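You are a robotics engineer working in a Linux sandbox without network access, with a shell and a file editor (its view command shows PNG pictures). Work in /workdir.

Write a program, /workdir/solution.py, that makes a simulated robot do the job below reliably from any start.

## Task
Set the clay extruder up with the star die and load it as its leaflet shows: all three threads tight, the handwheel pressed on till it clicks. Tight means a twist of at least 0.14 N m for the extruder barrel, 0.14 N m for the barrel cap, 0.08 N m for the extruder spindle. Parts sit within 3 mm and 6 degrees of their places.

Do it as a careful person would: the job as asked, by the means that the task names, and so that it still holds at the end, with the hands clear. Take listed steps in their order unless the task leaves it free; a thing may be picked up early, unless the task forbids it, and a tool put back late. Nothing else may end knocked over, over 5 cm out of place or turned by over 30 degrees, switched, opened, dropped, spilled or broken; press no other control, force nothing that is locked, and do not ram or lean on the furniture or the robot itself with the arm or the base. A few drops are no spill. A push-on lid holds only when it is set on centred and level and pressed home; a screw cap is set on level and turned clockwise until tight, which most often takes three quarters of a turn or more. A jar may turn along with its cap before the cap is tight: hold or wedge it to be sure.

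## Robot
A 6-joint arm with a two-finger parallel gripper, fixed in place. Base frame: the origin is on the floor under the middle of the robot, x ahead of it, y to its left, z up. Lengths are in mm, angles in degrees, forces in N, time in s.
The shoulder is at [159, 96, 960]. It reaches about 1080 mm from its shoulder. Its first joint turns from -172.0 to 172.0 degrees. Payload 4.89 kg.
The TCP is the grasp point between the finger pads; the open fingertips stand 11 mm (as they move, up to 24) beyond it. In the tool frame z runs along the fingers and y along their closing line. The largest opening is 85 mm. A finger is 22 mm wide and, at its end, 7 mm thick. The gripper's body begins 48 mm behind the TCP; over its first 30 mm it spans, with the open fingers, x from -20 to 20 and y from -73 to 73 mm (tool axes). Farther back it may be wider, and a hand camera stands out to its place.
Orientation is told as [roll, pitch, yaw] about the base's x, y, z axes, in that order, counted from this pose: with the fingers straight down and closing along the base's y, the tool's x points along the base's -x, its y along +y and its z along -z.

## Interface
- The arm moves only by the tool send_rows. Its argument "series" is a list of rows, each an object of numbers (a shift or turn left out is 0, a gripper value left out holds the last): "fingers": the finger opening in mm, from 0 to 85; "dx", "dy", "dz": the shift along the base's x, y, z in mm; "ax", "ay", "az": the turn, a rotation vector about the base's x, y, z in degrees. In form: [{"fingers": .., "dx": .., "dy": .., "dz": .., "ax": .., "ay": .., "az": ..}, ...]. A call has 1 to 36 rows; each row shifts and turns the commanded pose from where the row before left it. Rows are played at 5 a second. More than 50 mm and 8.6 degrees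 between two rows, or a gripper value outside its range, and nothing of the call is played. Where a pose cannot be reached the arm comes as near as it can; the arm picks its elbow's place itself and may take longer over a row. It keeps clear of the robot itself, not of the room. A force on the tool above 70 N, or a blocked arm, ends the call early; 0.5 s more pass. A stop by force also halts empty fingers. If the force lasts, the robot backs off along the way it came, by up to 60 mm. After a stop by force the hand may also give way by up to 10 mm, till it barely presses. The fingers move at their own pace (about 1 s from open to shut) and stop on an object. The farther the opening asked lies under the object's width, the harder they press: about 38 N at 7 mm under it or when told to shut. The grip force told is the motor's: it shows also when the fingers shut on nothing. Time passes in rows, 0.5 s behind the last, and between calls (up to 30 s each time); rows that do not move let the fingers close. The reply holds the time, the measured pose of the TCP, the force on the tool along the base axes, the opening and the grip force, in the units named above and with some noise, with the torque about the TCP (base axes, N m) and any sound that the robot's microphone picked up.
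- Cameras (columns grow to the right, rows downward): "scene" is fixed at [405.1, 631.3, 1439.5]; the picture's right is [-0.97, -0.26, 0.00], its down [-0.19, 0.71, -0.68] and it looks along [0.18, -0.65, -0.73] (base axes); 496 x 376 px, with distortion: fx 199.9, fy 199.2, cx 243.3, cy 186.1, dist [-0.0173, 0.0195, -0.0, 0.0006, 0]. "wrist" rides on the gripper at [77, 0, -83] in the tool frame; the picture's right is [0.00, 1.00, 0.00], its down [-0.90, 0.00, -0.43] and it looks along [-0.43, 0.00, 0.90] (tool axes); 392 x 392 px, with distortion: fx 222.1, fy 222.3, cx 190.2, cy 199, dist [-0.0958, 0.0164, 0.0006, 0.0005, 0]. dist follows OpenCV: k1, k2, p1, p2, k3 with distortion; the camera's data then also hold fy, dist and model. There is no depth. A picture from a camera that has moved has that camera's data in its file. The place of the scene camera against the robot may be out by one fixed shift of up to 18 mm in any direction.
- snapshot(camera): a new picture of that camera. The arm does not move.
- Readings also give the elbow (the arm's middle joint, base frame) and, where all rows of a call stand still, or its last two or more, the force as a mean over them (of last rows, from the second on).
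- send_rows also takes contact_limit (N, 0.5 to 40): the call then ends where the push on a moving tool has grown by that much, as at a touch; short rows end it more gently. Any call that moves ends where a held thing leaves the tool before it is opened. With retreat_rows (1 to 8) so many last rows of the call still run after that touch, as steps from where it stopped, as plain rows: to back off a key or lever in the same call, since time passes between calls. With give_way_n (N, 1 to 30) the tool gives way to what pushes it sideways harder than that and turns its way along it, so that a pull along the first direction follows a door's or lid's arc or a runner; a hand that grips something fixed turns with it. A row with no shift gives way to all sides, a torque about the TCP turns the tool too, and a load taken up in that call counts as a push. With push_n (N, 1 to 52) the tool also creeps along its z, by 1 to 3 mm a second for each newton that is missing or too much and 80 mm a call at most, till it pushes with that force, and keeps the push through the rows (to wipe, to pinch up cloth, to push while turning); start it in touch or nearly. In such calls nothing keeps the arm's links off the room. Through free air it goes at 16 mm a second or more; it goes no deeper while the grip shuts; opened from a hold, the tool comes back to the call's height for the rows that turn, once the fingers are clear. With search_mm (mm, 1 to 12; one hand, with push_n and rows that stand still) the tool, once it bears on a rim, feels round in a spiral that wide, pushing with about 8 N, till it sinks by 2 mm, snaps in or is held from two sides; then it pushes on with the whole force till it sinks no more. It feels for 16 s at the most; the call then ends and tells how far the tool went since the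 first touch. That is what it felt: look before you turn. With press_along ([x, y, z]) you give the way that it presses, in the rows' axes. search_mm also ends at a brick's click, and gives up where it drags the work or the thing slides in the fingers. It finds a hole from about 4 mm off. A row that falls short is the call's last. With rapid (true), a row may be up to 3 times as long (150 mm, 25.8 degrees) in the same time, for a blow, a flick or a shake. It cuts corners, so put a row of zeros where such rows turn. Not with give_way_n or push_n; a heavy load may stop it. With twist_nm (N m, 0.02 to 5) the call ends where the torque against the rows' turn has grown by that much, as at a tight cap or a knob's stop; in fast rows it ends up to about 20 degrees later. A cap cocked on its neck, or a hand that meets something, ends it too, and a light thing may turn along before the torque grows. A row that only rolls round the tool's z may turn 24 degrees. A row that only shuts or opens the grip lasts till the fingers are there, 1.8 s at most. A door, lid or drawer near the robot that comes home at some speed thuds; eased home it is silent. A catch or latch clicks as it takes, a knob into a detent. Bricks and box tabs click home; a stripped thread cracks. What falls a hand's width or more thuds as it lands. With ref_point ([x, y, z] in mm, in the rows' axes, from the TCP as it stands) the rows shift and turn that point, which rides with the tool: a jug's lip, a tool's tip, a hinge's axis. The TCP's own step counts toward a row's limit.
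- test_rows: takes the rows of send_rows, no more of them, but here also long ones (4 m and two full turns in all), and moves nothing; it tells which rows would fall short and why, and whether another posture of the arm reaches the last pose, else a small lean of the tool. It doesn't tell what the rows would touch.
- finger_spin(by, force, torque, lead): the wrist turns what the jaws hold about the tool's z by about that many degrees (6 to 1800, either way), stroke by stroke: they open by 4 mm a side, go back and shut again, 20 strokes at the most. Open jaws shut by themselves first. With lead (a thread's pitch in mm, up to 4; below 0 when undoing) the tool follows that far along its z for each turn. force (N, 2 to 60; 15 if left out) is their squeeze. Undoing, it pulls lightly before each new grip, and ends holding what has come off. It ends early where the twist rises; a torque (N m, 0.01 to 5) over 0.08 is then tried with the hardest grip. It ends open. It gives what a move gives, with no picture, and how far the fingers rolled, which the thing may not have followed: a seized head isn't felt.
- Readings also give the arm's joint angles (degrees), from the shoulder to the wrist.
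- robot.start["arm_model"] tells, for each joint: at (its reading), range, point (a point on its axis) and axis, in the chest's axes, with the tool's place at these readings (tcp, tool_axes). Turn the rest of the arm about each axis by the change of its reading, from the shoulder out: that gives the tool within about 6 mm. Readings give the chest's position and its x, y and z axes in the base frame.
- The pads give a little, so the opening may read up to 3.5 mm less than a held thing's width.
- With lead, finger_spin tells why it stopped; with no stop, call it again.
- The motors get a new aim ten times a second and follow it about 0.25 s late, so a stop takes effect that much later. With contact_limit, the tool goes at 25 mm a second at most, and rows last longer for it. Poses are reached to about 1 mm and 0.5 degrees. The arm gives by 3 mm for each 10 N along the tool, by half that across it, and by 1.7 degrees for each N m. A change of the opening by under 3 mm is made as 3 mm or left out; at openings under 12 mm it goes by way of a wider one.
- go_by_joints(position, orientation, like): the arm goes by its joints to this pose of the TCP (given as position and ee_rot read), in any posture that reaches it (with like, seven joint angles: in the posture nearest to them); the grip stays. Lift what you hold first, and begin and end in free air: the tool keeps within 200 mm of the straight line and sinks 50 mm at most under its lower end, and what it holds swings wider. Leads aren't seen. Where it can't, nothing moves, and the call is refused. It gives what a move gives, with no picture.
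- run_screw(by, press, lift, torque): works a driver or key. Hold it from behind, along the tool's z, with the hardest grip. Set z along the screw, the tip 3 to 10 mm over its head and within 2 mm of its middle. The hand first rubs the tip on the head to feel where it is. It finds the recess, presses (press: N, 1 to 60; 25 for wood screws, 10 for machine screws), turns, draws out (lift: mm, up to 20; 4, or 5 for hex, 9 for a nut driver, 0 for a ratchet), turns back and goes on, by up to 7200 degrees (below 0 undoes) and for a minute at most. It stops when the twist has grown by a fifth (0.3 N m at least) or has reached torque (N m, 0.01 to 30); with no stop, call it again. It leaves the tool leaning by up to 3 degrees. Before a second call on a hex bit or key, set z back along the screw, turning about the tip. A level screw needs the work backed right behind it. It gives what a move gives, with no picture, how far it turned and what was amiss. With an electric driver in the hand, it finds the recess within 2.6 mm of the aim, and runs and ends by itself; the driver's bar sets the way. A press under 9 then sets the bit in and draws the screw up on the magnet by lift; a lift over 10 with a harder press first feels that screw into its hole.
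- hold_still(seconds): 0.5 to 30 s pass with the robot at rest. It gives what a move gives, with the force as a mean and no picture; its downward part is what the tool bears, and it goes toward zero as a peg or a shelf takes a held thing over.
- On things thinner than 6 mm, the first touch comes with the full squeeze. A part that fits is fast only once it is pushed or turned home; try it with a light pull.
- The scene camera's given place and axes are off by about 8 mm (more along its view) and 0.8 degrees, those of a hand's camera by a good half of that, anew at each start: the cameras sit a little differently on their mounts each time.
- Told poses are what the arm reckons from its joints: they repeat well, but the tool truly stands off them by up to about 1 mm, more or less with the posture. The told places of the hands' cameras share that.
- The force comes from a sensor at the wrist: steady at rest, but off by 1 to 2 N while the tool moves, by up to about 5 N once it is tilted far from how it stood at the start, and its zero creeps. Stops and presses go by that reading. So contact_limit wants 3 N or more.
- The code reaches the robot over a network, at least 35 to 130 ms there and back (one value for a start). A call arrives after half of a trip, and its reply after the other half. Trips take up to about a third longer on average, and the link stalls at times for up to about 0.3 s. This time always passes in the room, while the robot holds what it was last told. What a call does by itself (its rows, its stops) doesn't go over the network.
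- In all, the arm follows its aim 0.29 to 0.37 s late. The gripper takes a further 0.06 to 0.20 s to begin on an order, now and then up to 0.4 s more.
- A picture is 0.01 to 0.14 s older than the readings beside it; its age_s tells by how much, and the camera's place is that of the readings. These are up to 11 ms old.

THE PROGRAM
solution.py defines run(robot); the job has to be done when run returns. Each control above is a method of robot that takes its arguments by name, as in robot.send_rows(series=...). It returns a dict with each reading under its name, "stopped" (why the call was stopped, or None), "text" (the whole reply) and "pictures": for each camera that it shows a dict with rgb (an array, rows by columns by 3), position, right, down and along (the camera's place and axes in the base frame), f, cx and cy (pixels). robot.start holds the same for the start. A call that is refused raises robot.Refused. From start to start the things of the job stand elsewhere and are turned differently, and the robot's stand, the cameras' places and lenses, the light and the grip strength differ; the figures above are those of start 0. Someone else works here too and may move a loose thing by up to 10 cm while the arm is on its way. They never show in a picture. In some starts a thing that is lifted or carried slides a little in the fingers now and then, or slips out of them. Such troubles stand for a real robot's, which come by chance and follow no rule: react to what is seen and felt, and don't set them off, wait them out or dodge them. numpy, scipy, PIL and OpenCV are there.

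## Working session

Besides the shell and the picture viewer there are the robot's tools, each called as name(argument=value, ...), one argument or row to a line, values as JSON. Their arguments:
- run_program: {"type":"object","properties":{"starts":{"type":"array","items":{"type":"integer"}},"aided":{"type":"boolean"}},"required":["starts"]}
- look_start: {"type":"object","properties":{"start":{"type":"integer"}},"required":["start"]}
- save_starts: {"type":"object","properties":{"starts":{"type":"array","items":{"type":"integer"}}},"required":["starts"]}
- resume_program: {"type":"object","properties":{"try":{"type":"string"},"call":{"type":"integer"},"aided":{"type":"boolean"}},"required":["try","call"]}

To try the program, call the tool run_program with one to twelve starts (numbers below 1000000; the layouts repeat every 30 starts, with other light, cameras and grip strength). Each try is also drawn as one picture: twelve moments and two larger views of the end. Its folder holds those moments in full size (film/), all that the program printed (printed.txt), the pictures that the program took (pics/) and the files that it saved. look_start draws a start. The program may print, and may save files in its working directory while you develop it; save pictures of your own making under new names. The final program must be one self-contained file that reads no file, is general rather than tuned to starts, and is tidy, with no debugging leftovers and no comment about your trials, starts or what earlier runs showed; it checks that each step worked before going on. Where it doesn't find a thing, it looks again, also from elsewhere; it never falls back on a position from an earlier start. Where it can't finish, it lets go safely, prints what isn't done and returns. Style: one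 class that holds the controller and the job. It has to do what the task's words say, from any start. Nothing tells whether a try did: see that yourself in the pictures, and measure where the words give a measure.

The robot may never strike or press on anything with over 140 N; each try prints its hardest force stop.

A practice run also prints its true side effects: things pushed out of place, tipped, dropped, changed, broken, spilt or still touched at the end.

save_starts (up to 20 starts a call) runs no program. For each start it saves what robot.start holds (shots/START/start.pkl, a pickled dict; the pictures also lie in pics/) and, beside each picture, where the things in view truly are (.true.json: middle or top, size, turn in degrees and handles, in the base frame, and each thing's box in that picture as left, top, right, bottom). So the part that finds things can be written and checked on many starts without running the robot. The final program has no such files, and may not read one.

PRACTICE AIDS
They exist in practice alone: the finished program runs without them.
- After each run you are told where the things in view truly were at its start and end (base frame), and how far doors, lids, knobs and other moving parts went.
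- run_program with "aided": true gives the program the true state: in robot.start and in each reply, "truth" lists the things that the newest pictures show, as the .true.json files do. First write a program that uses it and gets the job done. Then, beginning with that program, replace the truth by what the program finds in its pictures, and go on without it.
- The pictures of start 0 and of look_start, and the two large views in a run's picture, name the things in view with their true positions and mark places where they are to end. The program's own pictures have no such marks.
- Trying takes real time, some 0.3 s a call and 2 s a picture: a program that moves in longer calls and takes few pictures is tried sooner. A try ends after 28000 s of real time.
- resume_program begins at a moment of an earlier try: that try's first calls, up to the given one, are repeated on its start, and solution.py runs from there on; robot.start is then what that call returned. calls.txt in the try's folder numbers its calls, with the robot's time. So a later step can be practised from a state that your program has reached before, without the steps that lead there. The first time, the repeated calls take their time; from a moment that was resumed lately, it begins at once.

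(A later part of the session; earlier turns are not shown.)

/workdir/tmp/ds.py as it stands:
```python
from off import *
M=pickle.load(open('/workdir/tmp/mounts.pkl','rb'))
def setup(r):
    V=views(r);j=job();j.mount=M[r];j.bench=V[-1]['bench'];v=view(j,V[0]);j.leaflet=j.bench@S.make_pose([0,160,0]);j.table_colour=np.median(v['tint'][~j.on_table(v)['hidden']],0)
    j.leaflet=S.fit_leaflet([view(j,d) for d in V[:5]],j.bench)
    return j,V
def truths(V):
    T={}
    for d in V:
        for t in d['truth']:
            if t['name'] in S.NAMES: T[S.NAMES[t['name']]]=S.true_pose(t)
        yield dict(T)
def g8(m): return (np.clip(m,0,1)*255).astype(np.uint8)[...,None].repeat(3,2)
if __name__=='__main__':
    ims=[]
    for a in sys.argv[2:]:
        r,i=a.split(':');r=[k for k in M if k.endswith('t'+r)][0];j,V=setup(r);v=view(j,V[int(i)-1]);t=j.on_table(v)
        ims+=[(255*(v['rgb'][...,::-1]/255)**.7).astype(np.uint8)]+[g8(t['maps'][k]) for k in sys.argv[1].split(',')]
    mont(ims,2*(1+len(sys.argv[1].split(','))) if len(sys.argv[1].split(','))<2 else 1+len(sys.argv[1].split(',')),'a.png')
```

View /workdir/start0/pics/000_scene.png

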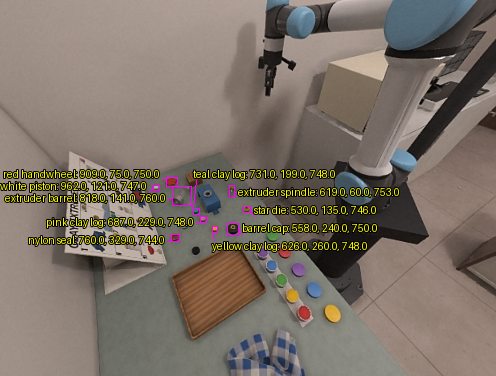

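```bash
cd /workdir && sed -n '140,215p' runs/025_start30/log.txt | cut -c1-230; echo ...; awk '/== fit \(.spindle/,0' runs/025_start30/log.txt | cut -c1-200 | tail -75
```

```text
 lifted barrel err[ 0.5  0.  -0.6] ang0
   #113 t251 {'n': 13} p[  0.6   0.1 175.2] F[-0.2, -0.4, -1.6] Tz-0.01 w31.2 
   #114 t253 {'n': 4} p[  0.8   0.1 160.6] F[0.2, 0.4, -1.7] Tz0.03 w31.2 
   #115 t254 {'n': 3} p[  0.6   1.3 160.3] F[0.7, -0.1, -1.5] Tz0.03 w31.2 
   #116 t255 {'n': 3} p[ -0.2   0.2 160.1] F[0.9, -0.2, -1.6] Tz0.03 w31.2 
  view 28 #117 hover barrel
 hover barrel err[ 0.6  0.  -0.1] ang0
   #118 t262 {'contact_limit': 4, 'n': 30} p[  0.3   0.8 137.1] F[0.5, -0.6, -1.0] Tz0.01 w31.2 stopped in row 28: the force on the tool changed by as much as was asked; the commanded pose now lies on the row's line, as far along 
   #119 t265 {'push_n': 8, 'n': 10} p[  0.8   0.  136.6] F[1.0, -1.8, 8.1] Tz0.07 w31.2 
 set in barrel foot 54.4
   #120 t343 finger_spin{'by': 1300, 'force': 30, 'torque': 0.2, 'lead': 1.5} p[  0.1  -0.1 134.2] F[0.6, -0.3, -0.6] Tz0.0 w47.2 fingers rolled: 964.0 strokes: 8 stopped: the twist at the wrist rose to the torque asked for
   #121 t346 {'n': 11} p[  0.2   0.1 134.3] F[0.2, -0.8, -1.3] Tz0.0 w47.2 
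   #122 t348 hold_still{'seconds': 0.5} p[  0.2   0.1 134.3] F[0.3, -0.5, -1.5] Tz0.0 w47.2 
   #123 t349 {'n': 1, 'fingers': 19.0} p[  0.1  -0.  134.4] F[0.0, -1.0, -1.3] Tz0.01 w30.8 
   #124 t350 {'n': 3} p[  0.1  -0.  134.4] F[0.3, 0.0, -1.0] Tz0.26 w30.8 
   #125 t352 {'n': 3} p[  0.1  -0.  134.4] F[0.7, -0.1, -1.5] Tz0.38 w30.8 
   #126 t353 {'n': 1, 'fingers': 45.0} p[  0.2  -0.1 134.4] F[1.1, 0.1, -1.4] Tz0.0 w44.8 
 wrench True
   #127 t356 {'n': 7} p[ -0.2  -0.3 180.4] F[0.5, -0.3, -0.9] Tz-0.01 w45.2 
   #128 t357 {'n': 1, 'fingers': 12.0} p[ -0.2  -0.3 180.3] F[1.0, -0.6, -1.1] Tz-0.01 w12.0 
   #129 t358 {'n': 3} p[ -0.2  -0.1 173.4] F[0.6, -0.6, -0.7] Tz0.01 w12.0 
   #130 t362 {'contact_limit': 4, 'n': 20} p[ -0.1  -0.1 164.4] F[1.1, 0.2, -0.4] Tz0.0 w12.0 stopped in row 17: the force on the tool changed by as much as was asked; the commanded pose now lies on the row's line, as far along as
   #131 t364 {'push_n': 6, 'n': 4} p[ -0.1   0.1 164.3] F[-0.4, -0.1, 5.6] Tz0.03 w12.0 
 feel 140 0.10
   #132 t366 {'n': 5} p[ -0.2  -0.4 187.1] F[0.2, -1.0, -1.2] Tz-0.01 w12.0 
== fit ('pink log',) #132 t366 real 385
   #133 t370 {'n': 16} p[-24.9 115.7  54.4] F[0.8, -0.6, -0.2] Tz0.03 w12.0 
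   #134 t371 {'n': 3} p[-25.2 115.5  57.5] F[0.4, -0.4, -0.9] Tz0.01 w12.0 
  view 29 #135 locate pink log
 located pink log at [-77.  60.   8.] err[-0.2 -0.2  0. ] ang0
   #136 t375 {'n': 11} p[-76.7  59.8  78.5] F[0.9, -1.7, -0.8] Tz0.02 w12.0 
   #137 t376 {'n': 1, 'fingers': 41.2} p[-76.7  59.8  78.5] F[1.3, -1.5, -1.3] Tz0.02 w41.2 
  view 30 #138 pick pink log
   #139 t379 {'n': 5} p[-76.4  60.   55.7] F[0.4, -0.3, -0.9] Tz0.0 w40.8 
   #140 t382 {'contact_limit': 6, 'n': 11} p[-77.   59.8  33.7] F[1.1, -0.8, -0.6] Tz0.02 w40.8 
   #141 t384 {'n': 1, 'fingers': 18.2} p[-76.9  59.8  33.8] F[0.8, -0.5, -0.3] Tz0.02 w21.2 
 grip pink log (21.2, 13, 9) lean 0 in [-0.08 -0.   33.8 ] w 21.2
   #142 t386 {'contact_limit': 15, 'n': 10} p[-77.   60.   78.4] F[0.6, -0.6, -0.9] Tz-0.01 w21.2 
  view 31 #143 lifted pink log
 lifted pink log err[ 0.8  0.  -0.4] ang0
   #144 t391 {'n': 15} p[  0.2  -0.6 195.1] F[0.8, -0.2, -0.9] Tz0.02 w21.2 
   #145 t392 {'n': 4} p[  0.1  -0.6 180.2] F[0.2, -0.2, -1.3] Tz0.02 w21.2 
  view 32 #146 hover pink log
 hover pink log err[ 0.1 -0.4  0.4] ang0
   #147 t397 {'contact_limit': 4, 'n': 18} p[  0.2  -0.4 165.7] F[0.5, -0.7, -1.0] Tz0.03 w21.2 
 set in pink log foot 131.9
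   #148 t398 {'n': 1, 'fingers': 35.2} p[  0.2  -0.4 165.7] F[0.7, -0.3, -0.9] Tz0.03 w35.2 
   #149 t400 {'n': 4} p[ -0.1  -0.5 182.8] F[1.0, -0.7, -0.7] Tz0.0 w35.2 
   #150 t401 {'n': 3} p[ -0.1  -0.5 182.7] F[1.0, -0.5, -0.6] Tz0.0 w35.2 
   #151 t404 {'n': 9} p[ 52.5  54.9 183.4] F[0.3, -0.7, -0.8] Tz0.0 w35.2 
  view 33 #152 hover pink log
== fit ('yellow log',) #152 t404 real 421
   #153 t407 {'n': 11} p[-105.8  105.8   57.7] F[1.7, -0.4, -0.3] Tz0.02 w35.2 
  view 34 #154 locate yellow log
 located yellow log at [-141.   38.    8.] err[ 0.1 -0.8  0. ] ang0
   #155 t410 {'n': 7} p[-141.1   38.    78.2] F[0.9, -0.6, -0.8] Tz0.01 w35.2 
   #156 t411 {'n': 1, 'fingers': 41.2} p[-141.1   38.    78.1] F[0.5, -0.2, -0.4] Tz0.0 w41.2 
  view 35 #157 pick yellow log
   #158 t413 {'n': 5} p[-141.1   38.    55.2] F[-0.2, -0.6, -1.3] Tz0.03 w41.2 
   #159 t416 {'contact_limit': 6, 'n': 11} p[-140.9   38.2   34. ] F[1.2, -0.4, -0.4] Tz0.01 w41.2 
   #160 t418 {'n': 1, 'fingers': 18.2} p[-140.9   38.2   34.1] F[1.3, -0.6, -0.5] Tz0.02 w20.8 
 grip yellow log (21.2, 13, 9) lean 0 in [ 0.14  0.   34.1 ] w 20.8
   #161 t421 {'contact_limit': 15, 'n': 10} p[-141.1   37.8   78.6] F[1.3, -0.8, -1.1] Tz0.0 w20.8 
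  view 36 #162 lifted yellow log
 lifted yellow log err[ 0.7 -0.1 -0.5] ang0
   #163 t425 {'n': 17} p[ -0.1  -0.5 195.2] F[1.0, -1.0, -1.1] Tz0.02 w20.8 
   #164 t427 {'n': 4} p[ -0.4  -0.6 180.4] F[0.6, -1.0, -0.4] Tz0.03 w20.8 
   #165 t428 {'n': 3} p[ -0.3  -0.6 180.3] F[1.2, -0.8, -1.1] Tz0.02 w20.8 
  view 37 #166 hover yellow log
 hover yellow log err[ 0.5 -0.1 -0.8] ang0
   #167 t433 {'contact_limit': 4, 'n': 18} p[ -0.1  -0.2 165.8] F[1.1, -0.2, -1.0] Tz0.02 w20.8 
 set in yellow log foot 131.7
   #168 t435 {'n': 1, 'fingers': 34.8} p[ -0.1  -0.2 165.8] F[1.4, 0.0, -1.1] Tz0.03 w35.2 
   #169 t436 {'n': 4} p[ -0.2  -0.5 182.2] F[0.3, -0.5, -2.1] Tz0.0 w35.2 
   #170 t438 {'n': 3} p[ -0.2  -0.5 182.1] F[0.4, -0.6, -1.9] Tz0.0 w35.2 
   #171 t440 {'n': 9} p[ 52.1  55.6 182.7] F[0.3, 0.0, -0.7] Tz0.01 w35.2 
...
   #303 t912 {'n': 3} p[ -0.2  -0.1 199.7] F[-0.8, -2.7, -0.3] Tz0.03 w25.2 
   #304 t913 {'n': 3} p[ -0.1  -0.1 199.7] F[-0.5, -3.2, -1.2] Tz0.02 w25.2 
   #305 t915 {'n': 3} p[ -0.2  -0.  199.7] F[-0.8, -2.9, -0.8] Tz0.04 w25.2 
   #306 t916 {'n': 3} p[ -0.2  -0.1 199.7] F[-1.2, -3.6, -1.1] Tz0.0 w25.2 
   #307 t918 {'n': 3} p[ -0.1  -0.1 199.7] F[-1.8, -3.3, -1.1] Tz0.04 w25.2 
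   #308 t919 {'n': 3} p[ -0.1  -0.2 199.6] F[-0.7, -3.0, -0.2] Tz0.03 w25.2 
   #309 t920 {'n': 3} p[ -0.1  -0.2 199.6] F[-0.9, -3.0, -1.0] Tz0.01 w25.2 
   #310 t922 {'n': 1, 'fingers': 40.0} p[ -0.2   0.8 199.6] F[2.0, -0.5, -1.4] Tz0.01 w40.0 
 wrench False
   #311 t936 finger_spin{'by': 1300, 'force': 30, 'torque': 0.12, 'lead': 1.2} p[ -0.2  -0.1 199.6] F[1.9, -0.7, -1.5] Tz0.01 w38.0 fingers rolled: 29.0 strokes: 2 stopped: the twist at the wrist rose
   #312 t938 {'n': 3} p[ -0.2  -0.1 199.6] F[1.8, -0.8, -1.9] Tz0.0 w38.0 
   #313 t939 hold_still{'seconds': 0.5} p[ -0.2  -0.1 199.6] F[1.9, -0.8, -1.4] Tz0.01 w38.0 
   #314 t941 {'n': 1, 'fingers': 14.0} p[ -0.4  -0.1 199.6] F[2.1, -0.9, -1.3] Tz0.02 w25.2 
   #315 t942 {'n': 3} p[ -0.3  -0.  199.6] F[1.4, -1.0, -1.2] Tz0.14 w25.2 
   #316 t943 {'n': 3} p[ -0.3  -0.  199.6] F[1.5, -0.7, -1.7] Tz0.14 w25.2 
   #317 t945 {'n': 3} p[ -0.3  -0.  199.6] F[1.2, -1.2, -1.0] Tz0.14 w25.2 
   #318 t946 {'n': 3} p[ -0.3  -0.  199.6] F[1.6, -0.1, -1.3] Tz0.15 w25.2 
   #319 t948 {'n': 3} p[ -0.3  -0.  199.6] F[1.4, -0.4, -1.2] Tz0.14 w25.2 
   #320 t949 {'n': 3} p[ -0.4   0.1 199.5] F[1.2, -0.4, -1.7] Tz0.33 w25.2 
   #321 t950 {'n': 1, 'fingers': 40.0} p[ -0.4   0.1 199.5] F[1.1, -0.4, -1.6] Tz0.01 w40.0 
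 wrench True
   #322 t952 {'n': 7} p[ -0.2   0.3 240.6] F[1.7, -0.8, -2.3] Tz0.0 w40.0 
   #323 t954 {'n': 1, 'fingers': 12.0} p[ -0.2   0.3 240.5] F[1.3, -0.7, -2.2] Tz-0.01 w12.0 
   #324 t956 {'n': 4} p[ -0.3  -0.  221.4] F[1.4, -0.6, -0.7] Tz0.02 w12.0 
   #325 t960 {'contact_limit': 4, 'n': 20} p[ -0.1   0.2 212.5] F[1.2, -2.0, -0.9] Tz0.01 w12.0 stopped in row 16: the force on the tool changed by as much as was asked; the commanded pose now lies on
   #326 t961 {'push_n': 6, 'n': 4} p[ -0.    0.3 212.4] F[-0.1, -2.0, 6.9] Tz0.01 w12.0 
 feel 188 0.20
   #327 t963 {'n': 6} p[ -0.5  -0.1 246.2] F[1.0, -0.5, -1.8] Tz0.0 w12.0 
== fit ('handwheel',) #327 t963 real 959
   #328 t969 {'n': 25} p[170.8 179.7  58.7] F[1.2, -0.2, -0.7] Tz0.01 w12.0 
   #329 t970 {'n': 3} p[171.1 179.7  62.8] F[1.1, -0.6, -1.3] Tz-0.01 w12.0 
  view 62 #330 locate handwheel
 located handwheel at [189. 109.  10.] err[-0.1 -1.   0.5] ang0
   #331 t973 {'n': 8} p[189.6 109.3  76.7] F[1.3, -0.9, -0.4] Tz-0.01 w12.0 
   #332 t975 {'n': 1, 'fingers': 68.0} p[189.6 109.3  76.7] F[1.1, -0.4, -0.4] Tz-0.01 w68.0 
  view 63 #333 pick handwheel
   #334 t977 {'n': 5} p[189.4 109.4  53.7] F[1.2, -0.5, -1.1] Tz0.02 w68.0 
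   #335 t980 {'contact_limit': 6, 'n': 11} p[188.8 109.1  31.7] F[0.5, -0.2, -1.1] Tz0.01 w68.0 
   #336 t982 {'n': 1, 'fingers': 38.0} p[188.8 109.1  32. ] F[0.8, -0.2, -0.7] Tz0.01 w47.5 
 grip handwheel (48, 15, 10) lean 0 in [ 0.06 -0.   32.  ] w 47.5
   #337 t984 {'contact_limit': 15, 'n': 10} p[189.  109.2  76.5] F[1.2, -0.7, -1.7] Tz-0.01 w47.5 
  view 64 #338 lifted handwheel
 lifted handwheel err[ 0.7 -0.5  0. ] ang0
   #339 t990 {'n': 23} p[ -0.4   0.1 250.9] F[1.0, -1.2, -1.3] Tz-0.01 w47.5 
   #340 t992 {'n': 4} p[ -0.4  -0.  235.9] F[1.4, -0.9, -1.0] Tz0.01 w47.5 
  view 65 #341 hover handwheel
 hover handwheel err[ 0.  -0.6  0.4] ang0
   #342 t997 {'contact_limit': 4, 'n': 20} p[ -0.2   0.1 221.8] F[0.9, -1.4, -0.5] Tz0.01 w47.5 stopped in row 20: the force on the tool changed by as much as was asked; the commanded pose now lies on
   #343 t999 {'push_n': 8, 'n': 10} p[  0.2  -0.1 221.6] F[0.3, -0.7, 7.2] Tz0.01 w47.5 
 set in handwheel foot 189.6
   #344 t1001 {'n': 1, 'fingers': 61.5} p[  0.1  -0.1 221.8] F[1.2, -1.2, -1.3] Tz0.02 w61.5 
   #345 t1003 {'n': 5} p[  0.3  -0.3 240.3] F[1.5, -0.5, -1.1] Tz-0.01 w61.5 
   #346 t1004 {'n': 3} p[  0.3  -0.3 240.3] F[1.7, -0.5, -1.1] Tz-0.02 w61.5 
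   #347 t1006 {'n': 1, 'fingers': 12.0} p[  0.3  -0.3 240.3] F[1.7, -0.6, -1.2] Tz-0.01 w11.5 
   #348 t1007 {'n': 3} p[  0.2  -0.2 237.4] F[1.8, -0.6, -0.3] Tz-0.01 w11.5 
   #349 t1009 {'n': 3} p[ -0.8   0.5 242.4] F[1.8, -0.8, -0.7] Tz-0.01 w11.5 
   #350 t1010 {'n': 3} p[ -0.8   0.5 242.3] F[1.7, -0.4, -0.9] Tz-0.01 w11.5 
   #351 t1013 {'contact_limit': 4, 'n': 20} p[  0.3   0.  234.8] F[1.0, -0.7, 0.0] Tz0.01 w11.5 stopped in row 13: the force on the tool changed by as much as was asked; the commanded pose now lies on
   #352 t1015 {'push_n': 6, 'n': 4} p[  0.4   0.3 234.7] F[0.5, -0.4, 5.9] Tz0.01 w11.5 
 feel 209 1.50
   #353 t1018 {'push_n': 12, 'n': 8} p[  0.4   0.4 234.5] F[-0.2, -0.7, 11.7] Tz0.01 w11.5 
   #354 t1020 {'push_n': 22, 'n': 8} p[  0.4   0.6 234.4] F[-2.5, -0.6, 21.8] Tz0.01 w11.5 
   #355 t1022 {'push_n': 32, 'n': 8} p[  0.2   0.1 233.2] F[-4.8, -0.7, 32.1] Tz0.01 w12.0 heard: snap
   #356 t1024 {'n': 4} p[  0.3   0.  233.4] F[-1.0, -0.2, 10.0] Tz0.03 w11.5 
   #357 t1025 {'n': 1, 'fingers': 12.0} p[  0.3   0.  233.4] F[-1.2, 0.0, 9.9] Tz0.02 w11.5 
   #358 t1026 {'n': 3} p[  0.2  -0.1 233.3] F[0.0, -1.0, 13.5] Tz0.02 w11.5 
   #359 t1028 {'n': 3} p[ -1.   -0.  235.2] F[1.3, -1.0, -0.4] Tz-0.01 w11.5 
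   #360 t1029 {'n': 3} p[  0.2   0.1 241.7] F[1.3, -0.6, -0.7] Tz0.0 w11.5 
   #361 t1033 {'contact_limit': 4, 'n': 20} p[  0.1  -0.1 233.6] F[1.0, -0.6, -0.5] Tz0.01 w11.5 stopped in row 15: the force on the tool changed by as much as was asked; the commanded pose now lies o
   #362 t1034 {'push_n': 6, 'n': 4} p[  0.1  -0.  233.5] F[-0.2, -0.7, 5.3] Tz0.01 w11.5 
 feel 209 0.30
   #363 t1036 {'n': 5} p[  0.2   0.1 252.5] F[0.6, -0.2, -1.0] Tz-0.01 w11.5 
== withdraw () #363 t1036 real 1029
   #364 t1038 {'n': 7} p[  0.5  -0.1 296.5] F[1.5, -0.7, -0.8] Tz-0.02 w11.5 
   #365 t1040 {'n': 3} p[  0.5   0.  296.5] F[1.5, -0.9, -0.9] Tz-0.02 w11.5 
```

```bash
cd /workdir && ls tmp; cat tmp/off.py tmp/g1.py; cat tmp/e4.py | head -40
```

```text
a.png
b.png
b1.py
base.py
c.py
core_now.py
cs.py
d1.py
d2.py
d3.py
ds.py
e0.py
e1.py
e2.py
e2_0.pkl
e2_1.pkl
e2s.py
e3.py
e4.py
e4_0.pkl
e4_1.pkl
e4s.py
e5.py
g1.py
g2.py
g3.py
h1.py
lay.py
lay2.py
m.py
m1.png
m2.png
mont.py
mounts.pkl
o.py
o0.txt
o1.txt
off.py
q.py
r1.py
r2.py
sf.py
st.py
state_a.pkl
state_b.pkl
state_c.pkl
state_d.pkl
state_e.pkl
state_f.pkl
state_g.pkl
state_h.pkl
state_i.pkl
state_j.pkl
state_k.pkl
sub.py
t1.py
t2.py
util.py
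v.py
wf.py
z.py
z2.py
z3.py
import sys,glob,pickle,cv2,numpy as np,os,types
SRC=sorted(glob.glob('/workdir/src/[0-9]*.py'))
code=''.join(open(f).read() for f in SRC)+open('/workdir/src/dev_base.py').read()
fn=f'/workdir/tmp/core_now.py';open(fn,'w').write(code)
S=types.ModuleType('S');exec(compile(code,fn,'exec'),S.__dict__)
from m import mont
ST=pickle.load(open('/workdir/shots/0/start.pkl','rb'))
def job(start=None):
    class R: pass
    R.start=start or ST
    return S.ExtruderJob(R)
def views(run): return [pickle.load(open(f,'rb')) for f in sorted(glob.glob(f'/workdir/runs/{run}/v*.pkl'))]
def view(j,d):
    v=dict(S.read_picture(d['pic'],d['tool']@j.mount),tool=d['tool']);v['rgb']=np.asarray(d['pic']['rgb'],np.float32)
    v['hidden']=S.covered(v,d['tool'],S.hand_solids(min(d['width'],85)),4)
    return S.coloured(v,j.table_colour)
from off import *
import lay,time
def world(s):
    j=job(pickle.load(open(f'/workdir/shots/{s}/start.pkl','rb')))
    f=lay.frame(s)
    if f is None:
        sc,b=S.guess_bench(S.read_picture(j.robot.start['pictures']['scene'],S.camera_pose(j.robot.start['pictures']['scene'])));j.bench=b
    else: j.bench=S.make_pose([*(f[0]-lay.rz(f[1])@[0,10]),740],S.turn([0,0,f[1]]))
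    j.leaflet=j.bench@S.make_pose([0,max(200,max(S.apply(S.invert(j.bench),t["centre"])[1] for k,t in lay.truth(s).items() if k in S.NAMES)+40),0])
    j.loose={S.NAMES[k]:S.true_pose(t) for k,t in lay.truth(s).items() if k in S.NAMES}
    for k,p in (('hair die',(-185,135,0)),('ribbon die',(-65,135,0))): j.loose.setdefault(k,j.bench@S.make_pose(p))
    j.aim=j.over_axis(150,0)
    return j,f is not None
if __name__=='__main__':
  for s in range(int(sys.argv[1]),30,2):
    j,ok=world(s);out=[];t0=time.time()
    for name in S.STEPS:
        if name not in j.loose: out.append(name[:4]+':?');continue
        P=j.loose[name];pl=sorted(j.grasps(name,P),key=lambda p:p[0])
        if not pl: out.append(name[:4]+':NONE');j.loose.pop(name);continue
        c,goal,way,op,grip=pl[0];lean=S.lean_of(S.invert(goal)@P);tilt=np.degrees(np.arcsin(-goal[2,0]));bank=np.degrees(np.arcsin(goal[2,1]))
        room=j.clearance(goal,op,None,name)[0]
        if c>165 or (name not in ("barrel","spindle") and c>40): out.append(f'{name[:4]}:c{c:.0f} t{tilt:.0f} b{bank:.0f} l{lean:.0f} g{grip[1]:.0f} o{op-grip[0]:.0f} r{room:.0f}')
        j.loose.pop(name);j.stack_top=max(j.stack_top,S.STEPS[name][2])
    print(s,'' if ok else '~',' | '.join(out),f'{time.time()-t0:.0f}s')
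from ds import *
name=sys.argv[2];out=[]
for r in list(M)[int(sys.argv[1])::2]:
    j,V=setup(r)
    for i,(d,T) in enumerate(zip(V,truths(V))):
        if i in (6,8,9,10) or name not in T: continue
        v=view(j,d);t=j.on_table(v);vis=S.shown(t,name,T[name])
        C=sorted([c for c in S.candidates(t,name,S.resting(name,*j.tilts[name])) if S.shown(t,name,c[1])>.6],key=lambda c:-c[0])
        if C:
            s,P=C[0];e=S.centre_of(name,P)-S.centre_of(name,T[name]);a=np.degrees(np.arccos(min(1,T[name][:3,2]@P[:3,2])))
            out.append((int(r[-2:].strip('t')),i+1,vis,s,e@P[:3,2],e@P[:3,1],a,d['tag']==name))
        else: out.append((int(r[-2:].strip('t')),i+1,vis,0,0,0,0,d['tag']==name))
pickle.dump(out,open(f'e4_{sys.argv[1]}.pkl','wb'))
```

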